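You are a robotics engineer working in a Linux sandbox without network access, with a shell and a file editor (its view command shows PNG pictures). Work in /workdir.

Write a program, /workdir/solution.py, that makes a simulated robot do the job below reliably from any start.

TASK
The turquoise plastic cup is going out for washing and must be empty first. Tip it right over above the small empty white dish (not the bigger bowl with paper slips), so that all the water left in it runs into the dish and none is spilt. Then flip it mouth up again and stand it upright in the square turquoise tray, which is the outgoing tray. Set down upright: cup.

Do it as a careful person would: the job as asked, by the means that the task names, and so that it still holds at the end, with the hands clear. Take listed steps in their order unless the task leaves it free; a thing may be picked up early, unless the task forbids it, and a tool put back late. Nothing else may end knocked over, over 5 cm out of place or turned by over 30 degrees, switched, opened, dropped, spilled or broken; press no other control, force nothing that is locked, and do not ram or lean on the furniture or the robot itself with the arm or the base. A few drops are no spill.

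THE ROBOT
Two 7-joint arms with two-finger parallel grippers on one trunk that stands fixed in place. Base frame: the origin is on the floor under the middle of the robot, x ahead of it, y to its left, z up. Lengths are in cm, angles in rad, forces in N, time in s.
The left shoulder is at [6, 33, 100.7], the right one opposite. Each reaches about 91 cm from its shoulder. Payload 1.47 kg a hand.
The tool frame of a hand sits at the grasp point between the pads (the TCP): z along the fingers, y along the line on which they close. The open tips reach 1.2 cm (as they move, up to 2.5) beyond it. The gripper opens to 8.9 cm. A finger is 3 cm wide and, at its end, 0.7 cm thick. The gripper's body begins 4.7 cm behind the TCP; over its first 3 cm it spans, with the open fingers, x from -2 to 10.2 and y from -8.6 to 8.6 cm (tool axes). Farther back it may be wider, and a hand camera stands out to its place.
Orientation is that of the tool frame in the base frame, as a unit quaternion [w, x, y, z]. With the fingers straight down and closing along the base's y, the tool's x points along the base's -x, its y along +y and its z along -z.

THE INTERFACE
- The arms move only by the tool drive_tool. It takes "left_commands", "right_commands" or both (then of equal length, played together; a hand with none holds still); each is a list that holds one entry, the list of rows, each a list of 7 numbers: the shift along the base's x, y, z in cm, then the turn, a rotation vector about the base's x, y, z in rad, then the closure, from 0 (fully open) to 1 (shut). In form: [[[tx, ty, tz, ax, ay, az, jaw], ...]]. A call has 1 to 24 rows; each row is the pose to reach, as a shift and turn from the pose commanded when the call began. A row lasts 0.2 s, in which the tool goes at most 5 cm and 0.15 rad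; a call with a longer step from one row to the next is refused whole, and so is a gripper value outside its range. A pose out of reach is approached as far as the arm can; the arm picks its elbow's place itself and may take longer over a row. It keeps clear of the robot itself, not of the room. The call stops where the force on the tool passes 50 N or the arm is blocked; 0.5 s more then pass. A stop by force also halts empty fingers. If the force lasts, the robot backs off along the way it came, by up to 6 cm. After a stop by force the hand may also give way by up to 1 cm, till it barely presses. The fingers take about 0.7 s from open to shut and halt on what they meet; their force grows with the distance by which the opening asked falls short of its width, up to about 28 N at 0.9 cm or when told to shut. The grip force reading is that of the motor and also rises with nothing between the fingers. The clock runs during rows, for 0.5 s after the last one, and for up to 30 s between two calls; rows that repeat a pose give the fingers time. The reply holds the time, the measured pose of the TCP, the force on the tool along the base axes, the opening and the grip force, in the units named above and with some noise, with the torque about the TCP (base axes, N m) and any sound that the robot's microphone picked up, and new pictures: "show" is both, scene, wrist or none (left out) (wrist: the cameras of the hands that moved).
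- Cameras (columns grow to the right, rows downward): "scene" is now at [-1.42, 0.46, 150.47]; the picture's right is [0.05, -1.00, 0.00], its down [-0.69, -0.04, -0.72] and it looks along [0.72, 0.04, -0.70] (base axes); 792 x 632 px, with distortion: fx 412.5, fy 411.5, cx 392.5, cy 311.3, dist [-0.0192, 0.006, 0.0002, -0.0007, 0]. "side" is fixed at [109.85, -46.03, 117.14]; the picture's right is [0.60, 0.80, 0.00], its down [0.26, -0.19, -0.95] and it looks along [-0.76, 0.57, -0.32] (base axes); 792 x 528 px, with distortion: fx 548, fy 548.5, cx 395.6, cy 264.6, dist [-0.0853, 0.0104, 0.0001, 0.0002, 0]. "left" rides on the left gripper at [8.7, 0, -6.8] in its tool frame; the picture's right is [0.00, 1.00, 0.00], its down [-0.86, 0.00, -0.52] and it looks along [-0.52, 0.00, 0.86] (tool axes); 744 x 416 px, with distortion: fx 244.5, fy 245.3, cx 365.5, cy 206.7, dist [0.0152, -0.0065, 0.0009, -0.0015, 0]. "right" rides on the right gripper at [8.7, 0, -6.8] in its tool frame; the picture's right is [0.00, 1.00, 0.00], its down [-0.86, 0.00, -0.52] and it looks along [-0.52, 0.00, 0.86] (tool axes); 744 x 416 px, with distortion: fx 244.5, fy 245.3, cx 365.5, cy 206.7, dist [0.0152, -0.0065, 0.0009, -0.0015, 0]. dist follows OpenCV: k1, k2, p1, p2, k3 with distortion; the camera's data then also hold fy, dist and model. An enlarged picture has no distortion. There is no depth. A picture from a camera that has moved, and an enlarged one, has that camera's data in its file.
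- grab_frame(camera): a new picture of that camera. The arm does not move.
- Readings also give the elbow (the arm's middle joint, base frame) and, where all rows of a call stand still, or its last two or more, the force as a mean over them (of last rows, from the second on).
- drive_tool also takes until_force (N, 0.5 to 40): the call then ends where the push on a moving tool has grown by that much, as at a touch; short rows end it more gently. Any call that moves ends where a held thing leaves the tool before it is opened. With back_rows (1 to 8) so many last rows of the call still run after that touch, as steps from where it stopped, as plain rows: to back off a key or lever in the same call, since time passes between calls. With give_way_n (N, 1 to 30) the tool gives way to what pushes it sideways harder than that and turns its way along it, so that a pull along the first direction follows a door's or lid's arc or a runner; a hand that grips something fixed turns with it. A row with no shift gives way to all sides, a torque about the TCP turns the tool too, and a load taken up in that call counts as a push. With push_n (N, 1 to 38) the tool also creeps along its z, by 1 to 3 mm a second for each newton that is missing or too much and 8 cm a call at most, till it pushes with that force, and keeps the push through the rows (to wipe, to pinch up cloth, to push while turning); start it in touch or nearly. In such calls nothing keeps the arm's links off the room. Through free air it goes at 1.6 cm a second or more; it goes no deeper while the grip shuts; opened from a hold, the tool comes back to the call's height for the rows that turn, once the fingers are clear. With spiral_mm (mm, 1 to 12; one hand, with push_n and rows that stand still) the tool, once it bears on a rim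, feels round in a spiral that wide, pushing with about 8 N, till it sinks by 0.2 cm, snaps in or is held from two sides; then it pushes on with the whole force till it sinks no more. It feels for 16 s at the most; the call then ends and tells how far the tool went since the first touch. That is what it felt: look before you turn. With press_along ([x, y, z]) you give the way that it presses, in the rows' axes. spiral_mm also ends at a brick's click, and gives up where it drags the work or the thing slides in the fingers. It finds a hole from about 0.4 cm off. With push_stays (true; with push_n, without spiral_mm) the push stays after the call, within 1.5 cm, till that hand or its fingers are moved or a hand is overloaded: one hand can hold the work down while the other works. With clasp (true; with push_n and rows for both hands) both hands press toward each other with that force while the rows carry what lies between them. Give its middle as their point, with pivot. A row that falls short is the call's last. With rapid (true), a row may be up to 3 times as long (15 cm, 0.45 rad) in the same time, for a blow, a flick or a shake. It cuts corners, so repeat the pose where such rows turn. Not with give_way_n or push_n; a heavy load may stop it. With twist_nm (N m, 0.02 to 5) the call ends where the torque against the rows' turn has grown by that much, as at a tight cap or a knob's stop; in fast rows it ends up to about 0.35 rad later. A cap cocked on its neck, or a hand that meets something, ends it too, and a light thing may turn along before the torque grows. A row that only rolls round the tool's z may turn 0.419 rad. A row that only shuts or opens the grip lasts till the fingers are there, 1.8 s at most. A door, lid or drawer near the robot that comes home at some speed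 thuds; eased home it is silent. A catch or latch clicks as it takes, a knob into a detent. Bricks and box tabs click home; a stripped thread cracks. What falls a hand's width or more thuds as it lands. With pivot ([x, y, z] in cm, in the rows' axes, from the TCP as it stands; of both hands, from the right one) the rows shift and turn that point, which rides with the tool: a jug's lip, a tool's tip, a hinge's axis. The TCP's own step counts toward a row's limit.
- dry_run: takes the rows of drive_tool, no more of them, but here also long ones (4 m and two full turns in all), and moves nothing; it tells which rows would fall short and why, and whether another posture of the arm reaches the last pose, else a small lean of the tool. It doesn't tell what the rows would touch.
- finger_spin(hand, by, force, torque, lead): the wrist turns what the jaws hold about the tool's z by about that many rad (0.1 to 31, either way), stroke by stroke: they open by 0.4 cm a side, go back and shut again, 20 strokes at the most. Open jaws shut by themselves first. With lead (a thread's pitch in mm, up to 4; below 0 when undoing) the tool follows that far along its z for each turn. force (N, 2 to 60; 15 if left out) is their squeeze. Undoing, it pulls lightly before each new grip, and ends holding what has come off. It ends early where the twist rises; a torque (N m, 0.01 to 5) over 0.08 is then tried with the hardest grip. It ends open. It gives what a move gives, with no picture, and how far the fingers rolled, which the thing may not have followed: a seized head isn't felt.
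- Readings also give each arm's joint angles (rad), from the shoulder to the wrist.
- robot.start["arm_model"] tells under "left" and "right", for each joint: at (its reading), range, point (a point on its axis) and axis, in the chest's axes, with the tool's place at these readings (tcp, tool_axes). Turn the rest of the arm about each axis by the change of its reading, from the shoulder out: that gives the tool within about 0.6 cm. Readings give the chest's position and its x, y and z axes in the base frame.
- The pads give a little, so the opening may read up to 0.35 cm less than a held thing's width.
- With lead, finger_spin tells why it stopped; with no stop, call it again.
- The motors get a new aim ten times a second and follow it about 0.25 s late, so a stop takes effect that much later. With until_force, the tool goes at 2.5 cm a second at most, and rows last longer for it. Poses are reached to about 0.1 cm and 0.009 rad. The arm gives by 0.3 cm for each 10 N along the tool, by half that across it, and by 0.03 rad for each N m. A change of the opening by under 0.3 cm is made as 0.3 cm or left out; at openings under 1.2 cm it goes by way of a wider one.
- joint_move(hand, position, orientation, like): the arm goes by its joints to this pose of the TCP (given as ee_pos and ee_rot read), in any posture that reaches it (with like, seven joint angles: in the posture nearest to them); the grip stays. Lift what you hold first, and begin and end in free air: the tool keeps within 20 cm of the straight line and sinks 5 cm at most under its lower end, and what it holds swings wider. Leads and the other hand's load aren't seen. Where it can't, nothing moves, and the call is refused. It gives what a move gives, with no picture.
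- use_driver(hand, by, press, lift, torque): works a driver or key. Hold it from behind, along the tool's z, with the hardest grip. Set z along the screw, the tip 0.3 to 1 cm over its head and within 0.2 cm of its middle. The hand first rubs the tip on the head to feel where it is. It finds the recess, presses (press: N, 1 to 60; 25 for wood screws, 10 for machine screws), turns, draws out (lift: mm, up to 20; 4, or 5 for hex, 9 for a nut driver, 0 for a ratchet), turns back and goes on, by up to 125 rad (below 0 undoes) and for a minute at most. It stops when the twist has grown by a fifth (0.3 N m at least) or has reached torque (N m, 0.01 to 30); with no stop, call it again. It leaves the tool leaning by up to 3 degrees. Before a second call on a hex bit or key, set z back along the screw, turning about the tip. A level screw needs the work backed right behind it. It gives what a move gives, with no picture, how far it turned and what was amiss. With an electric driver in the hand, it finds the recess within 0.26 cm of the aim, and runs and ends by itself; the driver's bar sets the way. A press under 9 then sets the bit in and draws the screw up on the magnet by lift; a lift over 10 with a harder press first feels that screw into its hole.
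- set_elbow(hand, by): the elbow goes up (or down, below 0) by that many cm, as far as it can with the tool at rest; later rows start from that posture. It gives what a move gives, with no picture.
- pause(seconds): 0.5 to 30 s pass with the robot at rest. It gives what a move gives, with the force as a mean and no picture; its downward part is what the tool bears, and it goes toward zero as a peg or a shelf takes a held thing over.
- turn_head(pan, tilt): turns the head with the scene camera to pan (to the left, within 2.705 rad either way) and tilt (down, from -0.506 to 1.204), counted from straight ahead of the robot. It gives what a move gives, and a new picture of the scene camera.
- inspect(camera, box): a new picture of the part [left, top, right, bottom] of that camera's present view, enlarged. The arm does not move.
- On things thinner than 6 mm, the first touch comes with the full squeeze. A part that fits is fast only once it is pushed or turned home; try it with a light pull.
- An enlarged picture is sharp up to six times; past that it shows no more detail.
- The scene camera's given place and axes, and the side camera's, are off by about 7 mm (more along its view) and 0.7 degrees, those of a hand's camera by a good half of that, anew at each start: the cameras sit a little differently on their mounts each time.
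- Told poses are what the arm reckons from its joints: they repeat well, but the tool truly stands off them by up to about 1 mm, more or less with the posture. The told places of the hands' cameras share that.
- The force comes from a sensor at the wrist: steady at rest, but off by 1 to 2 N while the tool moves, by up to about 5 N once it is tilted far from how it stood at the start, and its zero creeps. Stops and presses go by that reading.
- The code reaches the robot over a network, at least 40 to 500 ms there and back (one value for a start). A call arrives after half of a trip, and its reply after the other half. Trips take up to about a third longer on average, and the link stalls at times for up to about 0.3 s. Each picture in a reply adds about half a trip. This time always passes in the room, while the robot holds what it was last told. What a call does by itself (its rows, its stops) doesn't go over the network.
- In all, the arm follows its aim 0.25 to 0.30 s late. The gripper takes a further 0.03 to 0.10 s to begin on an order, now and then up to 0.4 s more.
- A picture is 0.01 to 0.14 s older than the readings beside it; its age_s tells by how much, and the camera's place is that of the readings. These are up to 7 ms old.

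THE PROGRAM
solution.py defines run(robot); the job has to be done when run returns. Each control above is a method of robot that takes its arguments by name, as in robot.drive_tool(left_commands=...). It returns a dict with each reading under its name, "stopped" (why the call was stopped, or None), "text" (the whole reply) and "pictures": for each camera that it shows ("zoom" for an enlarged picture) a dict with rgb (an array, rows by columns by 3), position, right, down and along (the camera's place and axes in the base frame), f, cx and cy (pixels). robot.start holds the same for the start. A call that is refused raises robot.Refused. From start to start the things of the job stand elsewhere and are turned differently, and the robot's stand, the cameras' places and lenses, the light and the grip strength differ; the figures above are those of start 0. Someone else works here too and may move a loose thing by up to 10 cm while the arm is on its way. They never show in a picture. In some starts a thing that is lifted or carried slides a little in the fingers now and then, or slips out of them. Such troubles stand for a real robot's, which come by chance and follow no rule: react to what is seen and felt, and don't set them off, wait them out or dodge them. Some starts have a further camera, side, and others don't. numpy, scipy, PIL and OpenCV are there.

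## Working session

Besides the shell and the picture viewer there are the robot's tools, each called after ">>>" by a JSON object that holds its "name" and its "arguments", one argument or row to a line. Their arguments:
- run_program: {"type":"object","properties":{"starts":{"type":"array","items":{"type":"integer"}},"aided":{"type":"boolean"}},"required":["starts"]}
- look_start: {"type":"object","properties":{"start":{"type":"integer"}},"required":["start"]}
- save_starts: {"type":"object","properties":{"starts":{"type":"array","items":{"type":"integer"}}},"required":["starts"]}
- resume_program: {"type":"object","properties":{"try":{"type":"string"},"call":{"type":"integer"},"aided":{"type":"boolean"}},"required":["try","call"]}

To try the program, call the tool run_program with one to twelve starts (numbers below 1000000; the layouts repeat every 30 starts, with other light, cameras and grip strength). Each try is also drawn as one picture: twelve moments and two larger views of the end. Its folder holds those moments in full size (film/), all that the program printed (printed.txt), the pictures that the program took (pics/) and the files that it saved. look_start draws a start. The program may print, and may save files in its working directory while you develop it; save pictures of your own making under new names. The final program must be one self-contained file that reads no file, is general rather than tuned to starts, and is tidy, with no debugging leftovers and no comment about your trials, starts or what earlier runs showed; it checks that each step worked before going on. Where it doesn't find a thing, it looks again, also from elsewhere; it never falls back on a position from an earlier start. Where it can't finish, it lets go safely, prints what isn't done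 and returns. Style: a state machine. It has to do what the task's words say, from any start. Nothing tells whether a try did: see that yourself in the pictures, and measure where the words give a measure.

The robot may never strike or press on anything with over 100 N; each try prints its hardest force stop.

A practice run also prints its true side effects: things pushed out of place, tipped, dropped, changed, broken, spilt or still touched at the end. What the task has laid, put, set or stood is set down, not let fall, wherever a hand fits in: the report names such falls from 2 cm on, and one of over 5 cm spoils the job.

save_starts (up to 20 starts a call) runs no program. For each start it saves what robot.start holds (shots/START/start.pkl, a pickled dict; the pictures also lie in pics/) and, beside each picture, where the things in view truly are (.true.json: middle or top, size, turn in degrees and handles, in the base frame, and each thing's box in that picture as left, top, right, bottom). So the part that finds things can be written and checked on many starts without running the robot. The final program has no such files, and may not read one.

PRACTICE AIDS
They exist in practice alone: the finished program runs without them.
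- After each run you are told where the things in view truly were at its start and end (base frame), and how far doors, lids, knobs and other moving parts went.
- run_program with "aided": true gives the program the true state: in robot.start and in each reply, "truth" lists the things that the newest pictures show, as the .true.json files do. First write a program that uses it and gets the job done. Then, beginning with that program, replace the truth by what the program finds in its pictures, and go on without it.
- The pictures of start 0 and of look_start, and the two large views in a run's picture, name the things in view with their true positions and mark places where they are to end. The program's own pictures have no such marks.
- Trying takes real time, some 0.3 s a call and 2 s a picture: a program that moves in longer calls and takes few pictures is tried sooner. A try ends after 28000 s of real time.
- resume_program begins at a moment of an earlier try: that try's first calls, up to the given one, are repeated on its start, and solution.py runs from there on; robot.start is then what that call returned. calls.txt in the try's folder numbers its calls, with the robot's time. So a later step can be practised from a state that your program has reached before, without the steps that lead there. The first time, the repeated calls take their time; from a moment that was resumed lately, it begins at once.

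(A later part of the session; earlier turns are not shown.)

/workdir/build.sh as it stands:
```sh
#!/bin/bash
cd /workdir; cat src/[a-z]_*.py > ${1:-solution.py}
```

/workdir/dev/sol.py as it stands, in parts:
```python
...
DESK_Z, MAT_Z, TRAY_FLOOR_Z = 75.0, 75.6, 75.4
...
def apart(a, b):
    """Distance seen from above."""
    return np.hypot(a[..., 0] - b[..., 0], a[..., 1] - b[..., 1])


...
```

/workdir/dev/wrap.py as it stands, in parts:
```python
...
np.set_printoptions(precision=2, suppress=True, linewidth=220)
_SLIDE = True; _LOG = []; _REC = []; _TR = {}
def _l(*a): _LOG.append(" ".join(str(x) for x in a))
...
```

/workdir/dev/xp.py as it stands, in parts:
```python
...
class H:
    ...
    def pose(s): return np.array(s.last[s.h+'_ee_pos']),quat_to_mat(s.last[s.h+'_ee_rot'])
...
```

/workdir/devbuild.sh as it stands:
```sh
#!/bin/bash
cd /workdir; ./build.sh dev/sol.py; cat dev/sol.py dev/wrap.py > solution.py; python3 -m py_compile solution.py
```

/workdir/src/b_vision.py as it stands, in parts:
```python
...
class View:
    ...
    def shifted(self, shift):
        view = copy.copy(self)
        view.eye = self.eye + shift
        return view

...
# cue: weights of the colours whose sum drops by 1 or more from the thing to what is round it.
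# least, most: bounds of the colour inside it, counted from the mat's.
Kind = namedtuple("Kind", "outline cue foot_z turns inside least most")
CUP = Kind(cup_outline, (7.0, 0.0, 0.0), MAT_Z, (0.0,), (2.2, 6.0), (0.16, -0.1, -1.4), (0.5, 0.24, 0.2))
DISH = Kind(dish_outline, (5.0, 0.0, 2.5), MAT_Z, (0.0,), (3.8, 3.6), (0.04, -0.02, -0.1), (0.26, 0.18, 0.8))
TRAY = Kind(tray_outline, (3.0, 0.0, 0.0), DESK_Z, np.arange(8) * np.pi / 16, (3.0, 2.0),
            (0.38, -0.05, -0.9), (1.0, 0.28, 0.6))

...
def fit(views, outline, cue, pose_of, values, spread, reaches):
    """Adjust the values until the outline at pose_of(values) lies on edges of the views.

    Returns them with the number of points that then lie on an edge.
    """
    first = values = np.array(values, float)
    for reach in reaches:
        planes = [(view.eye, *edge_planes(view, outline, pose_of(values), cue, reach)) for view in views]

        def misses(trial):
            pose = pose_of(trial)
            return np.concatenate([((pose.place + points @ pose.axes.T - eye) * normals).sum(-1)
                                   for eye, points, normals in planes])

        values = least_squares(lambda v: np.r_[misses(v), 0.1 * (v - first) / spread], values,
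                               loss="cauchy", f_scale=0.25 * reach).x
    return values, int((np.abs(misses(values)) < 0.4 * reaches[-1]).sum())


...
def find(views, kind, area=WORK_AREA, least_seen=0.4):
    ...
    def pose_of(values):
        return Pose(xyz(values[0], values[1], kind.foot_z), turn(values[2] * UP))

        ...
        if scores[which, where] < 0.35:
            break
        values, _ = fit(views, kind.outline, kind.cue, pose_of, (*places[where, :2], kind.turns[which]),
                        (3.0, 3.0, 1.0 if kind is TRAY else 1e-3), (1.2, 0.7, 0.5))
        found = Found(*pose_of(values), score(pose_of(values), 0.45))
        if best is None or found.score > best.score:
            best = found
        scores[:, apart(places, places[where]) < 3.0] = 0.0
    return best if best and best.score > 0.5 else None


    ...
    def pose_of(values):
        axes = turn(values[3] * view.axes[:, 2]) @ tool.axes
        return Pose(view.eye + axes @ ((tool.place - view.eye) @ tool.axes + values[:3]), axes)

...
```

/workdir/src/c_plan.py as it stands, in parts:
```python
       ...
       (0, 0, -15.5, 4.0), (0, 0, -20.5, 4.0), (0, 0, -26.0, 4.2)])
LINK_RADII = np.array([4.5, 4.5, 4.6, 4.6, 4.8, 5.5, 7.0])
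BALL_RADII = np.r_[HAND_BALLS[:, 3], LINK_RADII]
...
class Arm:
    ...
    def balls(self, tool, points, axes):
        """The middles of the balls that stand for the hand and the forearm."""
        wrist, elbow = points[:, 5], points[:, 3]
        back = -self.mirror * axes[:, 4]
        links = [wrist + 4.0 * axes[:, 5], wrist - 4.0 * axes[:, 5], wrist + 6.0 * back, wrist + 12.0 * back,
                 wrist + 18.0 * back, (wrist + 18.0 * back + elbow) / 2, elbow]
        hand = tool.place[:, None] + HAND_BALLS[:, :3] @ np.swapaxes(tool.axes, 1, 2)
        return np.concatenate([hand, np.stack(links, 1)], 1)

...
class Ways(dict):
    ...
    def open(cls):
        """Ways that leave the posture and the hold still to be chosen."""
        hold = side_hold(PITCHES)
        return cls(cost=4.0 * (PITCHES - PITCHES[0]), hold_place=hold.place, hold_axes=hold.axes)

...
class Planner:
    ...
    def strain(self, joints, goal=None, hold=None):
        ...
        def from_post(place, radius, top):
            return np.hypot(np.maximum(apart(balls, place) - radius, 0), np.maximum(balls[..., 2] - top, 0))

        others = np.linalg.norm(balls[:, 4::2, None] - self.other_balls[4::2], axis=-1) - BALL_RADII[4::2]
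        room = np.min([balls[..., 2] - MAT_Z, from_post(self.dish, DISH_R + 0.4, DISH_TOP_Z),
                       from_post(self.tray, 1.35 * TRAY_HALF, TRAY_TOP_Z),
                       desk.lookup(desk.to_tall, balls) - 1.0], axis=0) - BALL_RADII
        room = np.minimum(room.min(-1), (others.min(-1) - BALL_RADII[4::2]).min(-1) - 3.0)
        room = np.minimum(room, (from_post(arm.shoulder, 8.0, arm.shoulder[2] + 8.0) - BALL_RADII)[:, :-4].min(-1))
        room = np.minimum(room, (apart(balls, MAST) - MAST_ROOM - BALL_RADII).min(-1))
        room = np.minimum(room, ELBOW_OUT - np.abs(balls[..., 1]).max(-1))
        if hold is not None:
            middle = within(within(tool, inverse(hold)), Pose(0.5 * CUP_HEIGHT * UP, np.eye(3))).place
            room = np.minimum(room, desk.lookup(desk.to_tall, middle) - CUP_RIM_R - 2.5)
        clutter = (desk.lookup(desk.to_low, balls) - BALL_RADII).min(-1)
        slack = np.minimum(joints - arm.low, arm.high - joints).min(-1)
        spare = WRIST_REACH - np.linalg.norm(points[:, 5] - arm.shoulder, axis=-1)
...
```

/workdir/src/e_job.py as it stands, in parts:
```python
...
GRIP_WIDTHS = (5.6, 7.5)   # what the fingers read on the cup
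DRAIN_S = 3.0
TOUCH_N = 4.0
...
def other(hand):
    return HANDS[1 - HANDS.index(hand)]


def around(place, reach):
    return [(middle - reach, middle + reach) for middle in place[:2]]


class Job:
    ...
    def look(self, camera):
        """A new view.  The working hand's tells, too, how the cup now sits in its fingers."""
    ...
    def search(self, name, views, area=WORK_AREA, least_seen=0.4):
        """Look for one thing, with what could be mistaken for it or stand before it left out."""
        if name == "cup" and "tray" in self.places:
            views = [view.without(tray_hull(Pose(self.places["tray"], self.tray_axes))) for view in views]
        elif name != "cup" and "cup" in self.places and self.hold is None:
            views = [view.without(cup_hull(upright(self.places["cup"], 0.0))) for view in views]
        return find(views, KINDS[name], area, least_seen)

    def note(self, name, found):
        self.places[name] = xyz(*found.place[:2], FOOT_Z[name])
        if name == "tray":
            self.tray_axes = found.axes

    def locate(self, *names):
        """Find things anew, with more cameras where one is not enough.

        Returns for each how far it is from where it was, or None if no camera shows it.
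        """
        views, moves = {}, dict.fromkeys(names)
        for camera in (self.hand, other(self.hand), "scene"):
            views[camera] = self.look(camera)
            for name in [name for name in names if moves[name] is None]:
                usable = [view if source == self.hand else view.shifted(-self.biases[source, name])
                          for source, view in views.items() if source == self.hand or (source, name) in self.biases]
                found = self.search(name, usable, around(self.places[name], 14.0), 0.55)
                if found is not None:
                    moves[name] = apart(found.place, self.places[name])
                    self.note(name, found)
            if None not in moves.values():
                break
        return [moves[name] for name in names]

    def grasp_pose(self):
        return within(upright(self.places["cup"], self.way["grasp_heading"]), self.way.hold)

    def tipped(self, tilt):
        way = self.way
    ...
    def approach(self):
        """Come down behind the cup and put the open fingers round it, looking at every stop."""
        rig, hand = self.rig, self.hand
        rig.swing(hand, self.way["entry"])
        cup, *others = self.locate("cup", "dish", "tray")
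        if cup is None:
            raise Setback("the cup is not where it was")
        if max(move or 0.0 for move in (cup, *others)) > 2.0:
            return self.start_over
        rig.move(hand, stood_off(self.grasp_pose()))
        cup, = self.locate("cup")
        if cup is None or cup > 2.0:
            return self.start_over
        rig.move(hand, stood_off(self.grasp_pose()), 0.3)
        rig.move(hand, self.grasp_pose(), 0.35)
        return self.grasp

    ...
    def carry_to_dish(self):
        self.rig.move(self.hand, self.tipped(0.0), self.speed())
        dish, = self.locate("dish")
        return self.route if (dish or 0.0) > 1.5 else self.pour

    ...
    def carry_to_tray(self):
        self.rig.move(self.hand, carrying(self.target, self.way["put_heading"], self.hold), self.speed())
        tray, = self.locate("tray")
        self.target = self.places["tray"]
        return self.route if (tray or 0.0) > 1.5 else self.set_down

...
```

```bash
cd /workdir && python3 - <<'E'
s=open('src/b_vision.py').read()
s=s.replace('''# least, most: bounds of the colour inside it, counted from the mat's.
Kind = namedtuple("Kind", "outline cue foot_z turns inside least most")
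CUP = Kind(cup_outline, (7.0, 0.0, 0.0), MAT_Z, (0.0,), (2.2, 6.0), (0.16, -0.1, -1.4), (0.5, 0.24, 0.2))
DISH = Kind(dish_outline, (5.0, 0.0, 2.5), MAT_Z, (0.0,), (3.8, 3.6), (0.04, -0.02, -0.1), (0.26, 0.18, 0.8))
TRAY = Kind(tray_outline, (3.0, 0.0, 0.0), DESK_Z, np.arange(8) * np.pi / 16, (3.0, 2.0),
''','''# sure: the score that a match needs.  inside: radius and height of a ring within the outline.
# least, most: bounds of the colour on that ring, counted from the mat's.
Kind = namedtuple("Kind", "outline cue sure foot_z turns inside least most")
CUP = Kind(cup_outline, (7.0, 0.0, 0.0), 0.65, MAT_Z, (0.0,), (2.2, 6.0), (0.16, -0.1, -1.4), (0.5, 0.24, 0.2))
DISH = Kind(dish_outline, (5.0, 0.0, 2.5), 0.5, MAT_Z, (0.0,), (3.8, 3.6), (0.04, -0.02, -0.1), (0.26, 0.18, 0.8))
TRAY = Kind(tray_outline, (3.0, 0.0, 0.0), 0.6, DESK_Z, np.arange(8) * np.pi / 16, (3.0, 2.0),
''')
s=s.replace("best.score > 0.5 else None","best.score > kind.sure else None")
s=s.replace('''    Returns them with the number of points that then lie on an edge.
    """
    first = values = np.array(values, float)
''','''    Nearer views weigh more.  Returns the values and how many points then lie on an edge.
    """
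    first = values = np.array(values, float)
    distances = np.linalg.norm([view.eye - pose_of(first).place for view in views], axis=1)
    weights = distances.min() / distances
''').replace('''            return np.concatenate([((pose.place + points @ pose.axes.T - eye) * normals).sum(-1)
                                   for eye, points, normals in planes])''','''            return np.concatenate([weight * ((pose.place + points @ pose.axes.T - eye) * normals).sum(-1)
                                   for weight, (eye, points, normals) in zip(weights, planes)])''')
open('src/b_vision.py','w').write(s)
s=open('src/c_plan.py').read()
s=s.replace("4.8, 5.5, 7.0])","4.8, 5.5, 7.0, 7.5])").replace("(wrist + 18.0 * back + elbow) / 2, elbow]","(wrist + 18.0 * back + elbow) / 2, elbow, (elbow + self.shoulder) / 2]")
s=s.replace("[:, :-4].min(-1))","[:, :-5].min(-1))").replace("the hand and the forearm","the hand and the arm")
open('src/c_plan.py','w').write(s)
s=open('src/e_job.py').read()
a=s.index('    def locate(self'); b=s.index('    def grasp_pose')
s=s[:a]+'''    def locate(self, *names):
        """Find things anew, with more cameras where one is hidden or seems to have moved.

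        Returns for each how far it is from where it was, or None if no camera shows it.
        """
        views, found, open_names = {}, {}, names
        for camera in (self.hand, other(self.hand), "scene"):
            views[camera] = self.look(camera)
            for name in open_names:
                usable = [view if source == self.hand else view.shifted(-self.biases[source, name])
                          for source, view in views.items() if source == self.hand or (source, name) in self.biases]
                match = self.search(name, usable, around(self.places[name], 14.0), 0.55)
                if match is not None:
                    found[name] = match
            moves = {name: apart(match.place, self.places[name]) for name, match in found.items()}
            open_names = [name for name in names if moves.get(name, np.inf) > MOVED]
            if not open_names:
                break
        for name, match in found.items():
            self.note(name, match)
        return [moves.get(name) for name in names]

'''+s[b:]
s=s.replace("DRAIN_S = 3.0","MOVED = 1.5                # a thing seen this far from its place calls for a new plan\nDRAIN_S = 3.0")
s=s.replace("for move in (cup, *others)) > 2.0","for move in (cup, *others)) > MOVED").replace("cup is None or cup > 2.0","cup is None or cup > MOVED").replace("(dish or 0.0) > 1.5","(dish or 0.0) > MOVED").replace("(tray or 0.0) > 1.5","(tray or 0.0) > MOVED")
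open('src/e_job.py','w').write(s)
E
./devbuild.sh
```

```text
(no output)
```

>>> {"name": "run_program", "arguments": {
  "starts": [1,4,13,15],
  "aided": true
}}

```text
start 1: the program ran to its end; ended at 105 s after 60 calls; force stops 0; side effects: none; picture: runs/007_start1/film.png
truly, at the start (base frame, cm): brush water cup middle [50.0, 17.8, 79.9], turned 27.0 degrees; white sorting dish middle [63.9, 3.0, 77.4], turned -175.0 degrees; scrap tray top [77.0, -13.9, 75.4], turned -110.0 degrees
truly, at the end (base frame, cm): brush water cup middle [77.2, -14.3, 79.7], turned -14.0 degrees; white sorting dish middle [63.9, 3.0, 77.4], turned -175.0 degrees; scrap tray top [77.0, -13.9, 75.4], turned -110.0 degrees; purple tasselled tag middle [61.0, 40.5, 83.2], turned -90.0 degrees; teal album cover middle [58.0, 44.2, 81.8], turned to -0.0 degrees (shut 0.0, open 150.0); winter mini album middle [61.6, 43.3, 82.1], turned -90.0 degrees; pocket album page middle [61.1, 40.0, 80.7], turned to 0.0 degrees (shut 0.0, open 120.0)
truly, parts that move: blue album back cover turns from 0 (shut) to 120 (open) degrees: 0 at the start, 0 to 0 on the way, 0 at the end; pale blue album page turns from 0 (shut) to 120 (open) degrees: 0 at the start, 0 to 0 on the way, 0 at the end; silver yarn wrap turns from 0 (shut) to 170 (open) degrees: 0 at the start, 0 to 0 on the way, 0 at the end; pocket album page turns from 0 (shut) to 120 (open) degrees: 0 at the start, 0 to 0 on the way, 0 at the end; thick yarn strands turns from 0 (shut) to 170 (open) degrees: -0 at the start, -0 to -0 on the way, -0 at the end; upper yarn knot turns from 0 (shut) to 190 (open) degrees: 0 at the start, 0 to 0 on the way, 0 at the end; long yarn tassel turns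 from 0 (shut) to 190 (open) degrees: -0 at the start, -0 to -0 on the way, -0 at the end; teal album cover turns from 0 (shut) to 150 (open) degrees: -0 at the start, -0 to -0 on the way, -0 at the end
Done: the cup was emptied into the dish and stands in the tray.

start 4: the program ran to its end; ended at 94 s after 55 calls; force stops 0; side effects: none; picture: runs/007_start4/film.png
truly, at the start (base frame, cm): brush water cup middle [60.1, 19.8, 79.9], turned -26.0 degrees; white sorting dish middle [77.8, 24.2, 77.4], turned -114.0 degrees; scrap tray top [56.7, -14.5, 75.4], turned 143.0 degrees; scrap tray middle [56.7, -14.5, 76.5], turned 143.0 degrees
truly, at the end (base frame, cm): brush water cup middle [56.7, -14.6, 79.7], turned -75.0 degrees; white sorting dish middle [77.8, 24.2, 77.4], turned -114.0 degrees; scrap tray top [56.7, -14.5, 75.4], turned 143.0 degrees
truly, parts that move: blue album back cover turns from 0 (shut) to 120 (open) degrees: 0 at the start, 0 to 0 on the way, 0 at the end; pale blue album page turns from 0 (shut) to 120 (open) degrees: 0 at the start, 0 to 0 on the way, 0 at the end; pocket album page turns from 0 (shut) to 120 (open) degrees: 0 at the start, 0 to 0 on the way, 0 at the end; silver yarn wrap turns from 0 (shut) to 170 (open) degrees: 0 at the start, 0 to 0 on the way, 0 at the end; thick yarn strands turns from 0 (shut) to 170 (open) degrees: -0 at the start, -0 to -0 on the way, -0 at the end; teal album cover turns from 0 (shut) to 150 (open) degrees: -0 at the start, -0 to -0 on the way, -0 at the end; long yarn tassel turns from 0 (shut) to 190 (open) degrees: -0 at the start, -0 to -0 on the way, -0 at the end; upper yarn knot turns from 0 (shut) to 190 (open) degrees: 0 at the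 start, 0 to 0 on the way, 0 at the end
Done: the cup was emptied into the dish and stands in the tray.

start 13: the program ran to its end; ended at 106 s after 53 calls; force stops 0; side effects: none; picture: runs/007_start13/film.png
truly, at the start (base frame, cm): brush water cup middle [60.7, 7.7, 79.9], turned -123.0 degrees; white sorting dish middle [90.7, 6.0, 77.4], turned 178.0 degrees; scrap tray top [63.8, -25.6, 75.4], turned -4.0 degrees
truly, at the end (base frame, cm): brush water cup middle [63.3, -25.3, 79.7], turned -131.0 degrees; white sorting dish middle [90.7, 6.0, 77.4], turned 178.0 degrees; scrap tray top [63.8, -25.6, 75.4], turned -4.0 degrees
truly, parts that move: blue album back cover turns from 0 (shut) to 120 (open) degrees: 0 at the start, 0 to 0 on the way, 0 at the end; pocket album page turns from 0 (shut) to 120 (open) degrees: 0 at the start, 0 to 0 on the way, 0 at the end; pale blue album page turns from 0 (shut) to 120 (open) degrees: 0 at the start, 0 to 0 on the way, 0 at the end; teal album cover turns from 0 (shut) to 150 (open) degrees: -0 at the start, -0 to -0 on the way, -0 at the end; silver yarn wrap turns from 0 (shut) to 170 (open) degrees: 0 at the start, 0 to 0 on the way, 0 at the end; thick yarn strands turns from 0 (shut) to 170 (open) degrees: -0 at the start, -0 to -0 on the way, -0 at the end; long yarn tassel turns from 0 (shut) to 190 (open) degrees: -0 at the start, -0 to -0 on the way, -0 at the end; upper yarn knot turns from 0 (shut) to 190 (open) degrees: 0 at the start, 0 to 0 on the way, 0 at the end
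Done: the cup was emptied into the dish and stands in the tray.

start 15: the program ran to its end; ended at 127 s after 55 calls; force stops 0; side effects: none; picture: runs/007_start15/film.png
truly, at the start (base frame, cm): brush water cup middle [34.2, 0.0, 79.9], turned 39.0 degrees; white sorting dish middle [36.7, 19.6, 77.4], turned -120.0 degrees; scrap tray top [74.0, -18.6, 75.4], turned -94.0 degrees; blue album back cover middle [45.7, 31.8, 81.4], turned to 0.0 degrees (shut 0.0, open 120.0); purple tasselled tag middle [41.0, 35.5, 83.2], turned -90.0 degrees; pale blue album page middle [44.4, 34.7, 81.3], turned to 0.0 degrees (shut 0.0, open 120.0); pocket album page middle [41.1, 35.0, 80.7], turned to 0.0 degrees (shut 0.0, open 120.0); silver yarn wrap middle [48.0, 38.9, 86.0], turned to 0.0 degrees (shut 0.0, open 170.0); thick yarn strands middle [46.1, 39.5, 84.8], turned to -0.0 degrees (shut 0.0, open 170.0); winter mini album middle [41.6, 38.3, 82.1], turned -90.0 degrees; teal album cover middle [38.0, 39.2, 81.8], turned to -0.0 degrees (shut 0.0, open 150.0); upper yarn knot middle [49.0, 40.6, 86.0], turned to 0.0 degrees (shut 0.0, open 190.0); long yarn tassel middle [48.1, 38.3, 83.0], turned to -0.0 degrees (shut 0.0, open 190.0); lilac vellum scrap middle [33.6, 34.3, 75.6], its own corners [[31.5, 36.3, 75.6], [32.9, 33.4, 75.6], [35.5, 31.7, 75.6], [34.4, 35.7, 75.6]], 100% lying open; sheer ribbon end middle [50.9, 41.6, 83.5], its own corners [[50.8, 41.4, 85.6], [52.0, 42.1, 81.8], [50.9, 41.7, 81.5], [49.8, 41.2, 85.2]], 20% lying open; round album tag middle [40.6, 42.9, 80.2], turned to 0.0 degrees (shut 0.0, open 150.0)
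truly, at the end (base frame, cm): brush water cup middle [73.9, -18.8, 79.7], turned -39.0 degrees; white sorting dish middle [36.7, 19.6, 77.4], turned -120.0 degrees; scrap tray top [74.0, -18.6, 75.4], turned -94.0 degrees; silver yarn wrap middle [48.0, 38.9, 86.0], turned to 0.0 degrees (shut 0.0, open 170.0); thick yarn strands middle [46.1, 39.5, 84.8], turned to -0.0 degrees (shut 0.0, open 170.0); upper yarn knot middle [49.0, 40.6, 86.0], turned to 0.0 degrees (shut 0.0, open 190.0); purple tasselled tag middle [41.0, 35.5, 83.2], turned -90.0 degrees; teal album cover middle [38.0, 39.2, 81.8], turned to -0.0 degrees (shut 0.0, open 150.0); winter mini album middle [41.6, 38.3, 82.1], turned -90.0 degrees; long yarn tassel middle [48.1, 38.3, 83.0], turned to -0.0 degrees (shut 0.0, open 190.0); pale blue album page middle [44.4, 34.7, 81.3], turned to 0.0 degrees (shut 0.0, open 120.0); blue album back cover middle [45.7, 31.8, 81.4], turned to 0.0 degrees (shut 0.0, open 120.0); pocket album page middle [41.1, 35.0, 80.7], turned to 0.0 degrees (shut 0.0, open 120.0); sheer ribbon end middle [50.9, 41.6, 83.5], its own corners [[50.8, 41.4, 85.6], [52.0, 42.1, 81.8], [50.9, 41.7, 81.5], [49.8, 41.2, 85.2]], 20% lying open; round album tag middle [40.6, 42.9, 80.2], turned to 0.0 degrees (shut 0.0, open 150.0); lilac vellum scrap middle [33.6, 34.3, 75.6], its own corners [[31.5, 36.3, 75.6], [32.9, 33.4, 75.6], [35.5, 31.7, 75.6], [34.4, 35.7, 75.6]], 100% lying open
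truly, parts that move: blue album back cover turns from 0 (shut) to 120 (open) degrees: 0 at the start, 0 to 0 on the way, 0 at the end; pale blue album page turns from 0 (shut) to 120 (open) degrees: 0 at the start, 0 to 0 on the way, 0 at the end; pocket album page turns from 0 (shut) to 120 (open) degrees: 0 at the start, 0 to 0 on the way, 0 at the end; silver yarn wrap turns from 0 (shut) to 170 (open) degrees: 0 at the start, 0 to 0 on the way, 0 at the end; thick yarn strands turns from 0 (shut) to 170 (open) degrees: -0 at the start, -0 to -0 on the way, -0 at the end; teal album cover turns from 0 (shut) to 150 (open) degrees: -0 at the start, -0 to -0 on the way, -0 at the end; upper yarn knot turns from 0 (shut) to 190 (open) degrees: 0 at the start, 0 to 0 on the way, 0 at the end; long yarn tassel turns from 0 (shut) to 190 (open) degrees: -0 at the start, -0 to -0 on the way, -0 at the end
Done: the cup was emptied into the dish and stands in the tray.
```

```bash
cd /workdir && for s in 1 4 13 15; do echo == $s; grep -E "cup in tool|   hold|MOVED|SETBACK|REFUSED|HAND_OVER|START_OVER|RECOVER" runs/007_start$s/log.txt | cut -c1-120; grep -E "drive_tool" runs/007_start$s/log.txt | sed -E 's/.* w ([0-9.]+ [0-9.]+) .*/\1/' | tr '\n' ';'; echo; done
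```

```text
== 1
   hold [-0.03 -0.11  6.19] pitch 7.4 err [-0.13  0.01  0.3 ] {'yaw': 27.0, 'tilt': 6, 'foot_top_z': [80.6, 90.1]}
   hold [-0.05 -0.08  6.21] pitch 7.7 err [-0.15  0.07  0.18] {'yaw': 27.0, 'tilt': 2, 'foot_top_z': [81.1, 89.9]}
   hold [-0.06 -0.15  6.21] pitch 7.7 err [-0.14  0.11  0.2 ] {'yaw': 10.0, 'tilt': 1, 'foot_top_z': [80.4, 89.1]}
   cup in tool [-2.12  0.15  0.28] tilt true 65 est 66 {'foot_top_z': [80.8, 93.5]}
   cup in tool [-1.66  0.08  0.24] tilt true 122 est 123 {'foot_top_z': [82.8, 95.8]}
   cup in tool [-1.59  0.04  0.29] tilt true 178 est 180 {'foot_top_z': [90.1, 98.9]}
   cup in tool [-1.59  0.05  0.29] tilt true 178 est 180 {'foot_top_z': [90.1, 98.9]}
   cup in tool [-1.45  0.04  0.26] tilt true 67 est 67 {'foot_top_z': [81.4, 93.9]}
   cup in tool [-1.57  0.03  0.28] tilt true 1 est 0 {'foot_top_z': [81.0, 89.7]}
   hold [-0.12 -0.12  5.63] pitch 8.4 err [-0.1   0.13  0.22] {'yaw': 10.0, 'tilt': 1, 'foot_top_z': [81.0, 89.7]}
   hold [-0.16 -0.21  5.38] pitch 9.6 err [0.06 0.26 0.14] {'yaw': -14.0, 'tilt': 0, 'foot_top_z': [81.5, 90.1]}
8.9 0.0;8.9 0.0;8.9 0.1;8.9 0.0;6.78 25.8;6.85 25.9;6.85 25.8;6.85 26.4;6.85 25.6;6.78 25.4;6.78 26.1;6.72 24.4;6.72 24.1;6.69 23.7;6.69 22.6;6.69 23.2;8.9 0.1;8.9 0.0;8.9 0.0;
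== 4
   hold [-0.31 -0.12  5.9 ] pitch 13.9 err [-0.05  0.06  0.1 ] {'yaw': -25.0, 'tilt': 1, 'foot_top_z': [81.4, 90.0]}
   hold [-0.34 -0.12  5.89] pitch 14.4 err [-0.09  0.05  0.13] {'yaw': -11.0, 'tilt': 1, 'foot_top_z': [80.6, 89.2]}
   cup in tool [-1.62  0.08  0.68] tilt true 65 est 65 {'foot_top_z': [80.8, 93.4]}
   cup in tool [-1.63  0.11  0.71] tilt true 123 est 123 {'foot_top_z': [83.1, 96.1]}
   cup in tool [-1.59  0.07  0.81] tilt true 179 est 180 {'foot_top_z': [91.1, 99.7]}
   cup in tool [-1.56  0.06  0.75] tilt true 179 est 180 {'foot_top_z': [91.1, 99.7]}
   cup in tool [-1.71  0.06  0.73] tilt true 67 est 67 {'foot_top_z': [81.0, 93.5]}
   cup in tool [-1.57 -0.02  0.79] tilt true 1 est 0 {'foot_top_z': [80.5, 89.2]}
   hold [-0.33 -0.15  5.88] pitch 13.7 err [-0.14  0.05  0.18] {'yaw': -10.0, 'tilt': 1, 'foot_top_z': [80.5, 89.2]}
   hold [-0.28 -0.09  5.82] pitch 14.7 err [ 0.03 -0.02  0.17] {'yaw': -75.0, 'tilt': 1, 'foot_top_z': [81.2, 90.0]}
8.88 0.0;8.88 0.1;8.88 0.1;8.88 0.1;6.84 27.6;6.84 27.7;6.84 27.4;6.84 27.4;6.84 26.7;6.84 26.8;6.84 27.2;6.84 27.2;6.84 27.5;6.84 27.2;6.84 27.4;8.88 0.2;8.88 0.1;8.88 0.1;
== 13
   hold [-0.3  -0.05  5.59] pitch 16.4 err [ 0.21 -0.14  0.23] {'yaw': -126.0, 'tilt': 1, 'foot_top_z': [81.7, 90.3]}
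   hold [-0.31  0.02  5.48] pitch 14.4 err [ 0.17 -0.11  0.32] {'yaw': -106.0, 'tilt': 2, 'foot_top_z': [80.3, 89.1]}
   cup in tool [-1.46 -0.05  0.5 ] tilt true 66 est 65 {'foot_top_z': [81.3, 93.2]}
   cup in tool [-1.54 -0.01  0.54] tilt true 123 est 123 {'foot_top_z': [83.6, 95.9]}
   cup in tool [-1.47  0.01  0.54] tilt true 180 est 180 {'foot_top_z': [90.9, 99.5]}
   cup in tool [-1.49  0.05  0.52] tilt true 180 est 180 {'foot_top_z': [90.9, 99.5]}
   cup in tool [-1.45  0.02  0.49] tilt true 67 est 67 {'foot_top_z': [81.6, 93.3]}
   cup in tool [-1.52  0.04  0.5 ] tilt true 1 est 0 {'foot_top_z': [80.3, 89.0]}
   hold [-0.28 -0.07  5.5 ] pitch 13.9 err [ 0.19 -0.01  0.35] {'yaw': -107.0, 'tilt': 1, 'foot_top_z': [80.3, 89.0]}
   hold [-0.24 -0.09  5.54] pitch 18.7 err [ 0.2  -0.14  0.3 ] {'yaw': -130.0, 'tilt': 0, 'foot_top_z': [81.1, 89.7]}
8.88 0.0;8.88 0.0;8.88 0.0;8.88 0.0;6.96 27.7;6.88 26.5;6.88 25.7;6.88 25.9;6.88 25.3;6.88 25.4;6.88 25.0;6.88 25.9;6.88 25.4;6.88 25.6;6.88 26.3;8.84 0.0;8.84 0.1;8.84 0.2;
== 15
   hold [-0.38 -0.13  5.88] pitch 14.2 err [-0.18 -0.11  0.08] {'yaw': 39.0, 'tilt': 0, 'foot_top_z': [81.5, 90.0]}
   hold [-0.34 -0.15  5.87] pitch 13.5 err [-0.19 -0.11  0.11] {'yaw': 25.0, 'tilt': 1, 'foot_top_z': [80.6, 89.3]}
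   cup in tool [-1.5  -0.05  0.8 ] tilt true 66 est 66 {'foot_top_z': [81.5, 93.0]}
   cup in tool [-1.65  0.08  0.81] tilt true 123 est 123 {'foot_top_z': [83.8, 95.5]}
   cup in tool [-1.64  0.01  0.84] tilt true 179 est 180 {'foot_top_z': [91.0, 99.7]}
   cup in tool [-1.68 -0.06  0.76] tilt true 179 est 180 {'foot_top_z': [91.0, 99.7]}
   cup in tool [-1.22 -0.08  0.78] tilt true 67 est 67 {'foot_top_z': [81.8, 93.1]}
   cup in tool [-1.2  -0.01  0.79] tilt true 1 est 0 {'foot_top_z': [80.9, 89.6]}
   hold [-0.42 -0.13  5.49] pitch 13.0 err [-0.1 -0.1  0.1] {'yaw': 25.0, 'tilt': 1, 'foot_top_z': [80.9, 89.6]}
   hold [-0.38 -0.21  5.13] pitch 14.7 err [-0.11  0.06 -0.02] {'yaw': -39.0, 'tilt': 1, 'foot_top_z': [81.7, 90.4]}
8.89 0.0;8.89 0.1;8.89 0.1;8.89 0.1;6.8 27.5;6.8 27.9;6.8 28.0;6.8 27.7;6.8 27.2;6.8 27.2;6.71 25.5;6.71 25.1;6.64 22.7;6.64 23.7;6.64 22.9;6.64 23.2;8.89 0.1;8.89 0.0;8.89 0.0;
```

```bash
cd /workdir && sed -i 's/_SLIDE = True/_SLIDE = False/' dev/wrap.py && ./devbuild.sh && cat > dev/sum.sh <<'E'
#!/bin/bash
for d in /workdir/runs/$1_start*; do echo "== $(basename $d): $(grep -E '^[A-Z_]+$' $d/log.txt | cut -c1-9 | tr 'A-Z\n' 'a-z ' | sed 's/survey take_watc plan approach grasp lift route carry_to_ pour turn_up route carry_to_ set_down release check finish/PLAIN/')"; grep -E "MOVED|SETBACK|REFUSED|Traceback|None" $d/log.txt | cut -c1-${2:-170} | head -${3:-8}; done
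E
chmod +x dev/sum.sh
```

```text
(no output)
```

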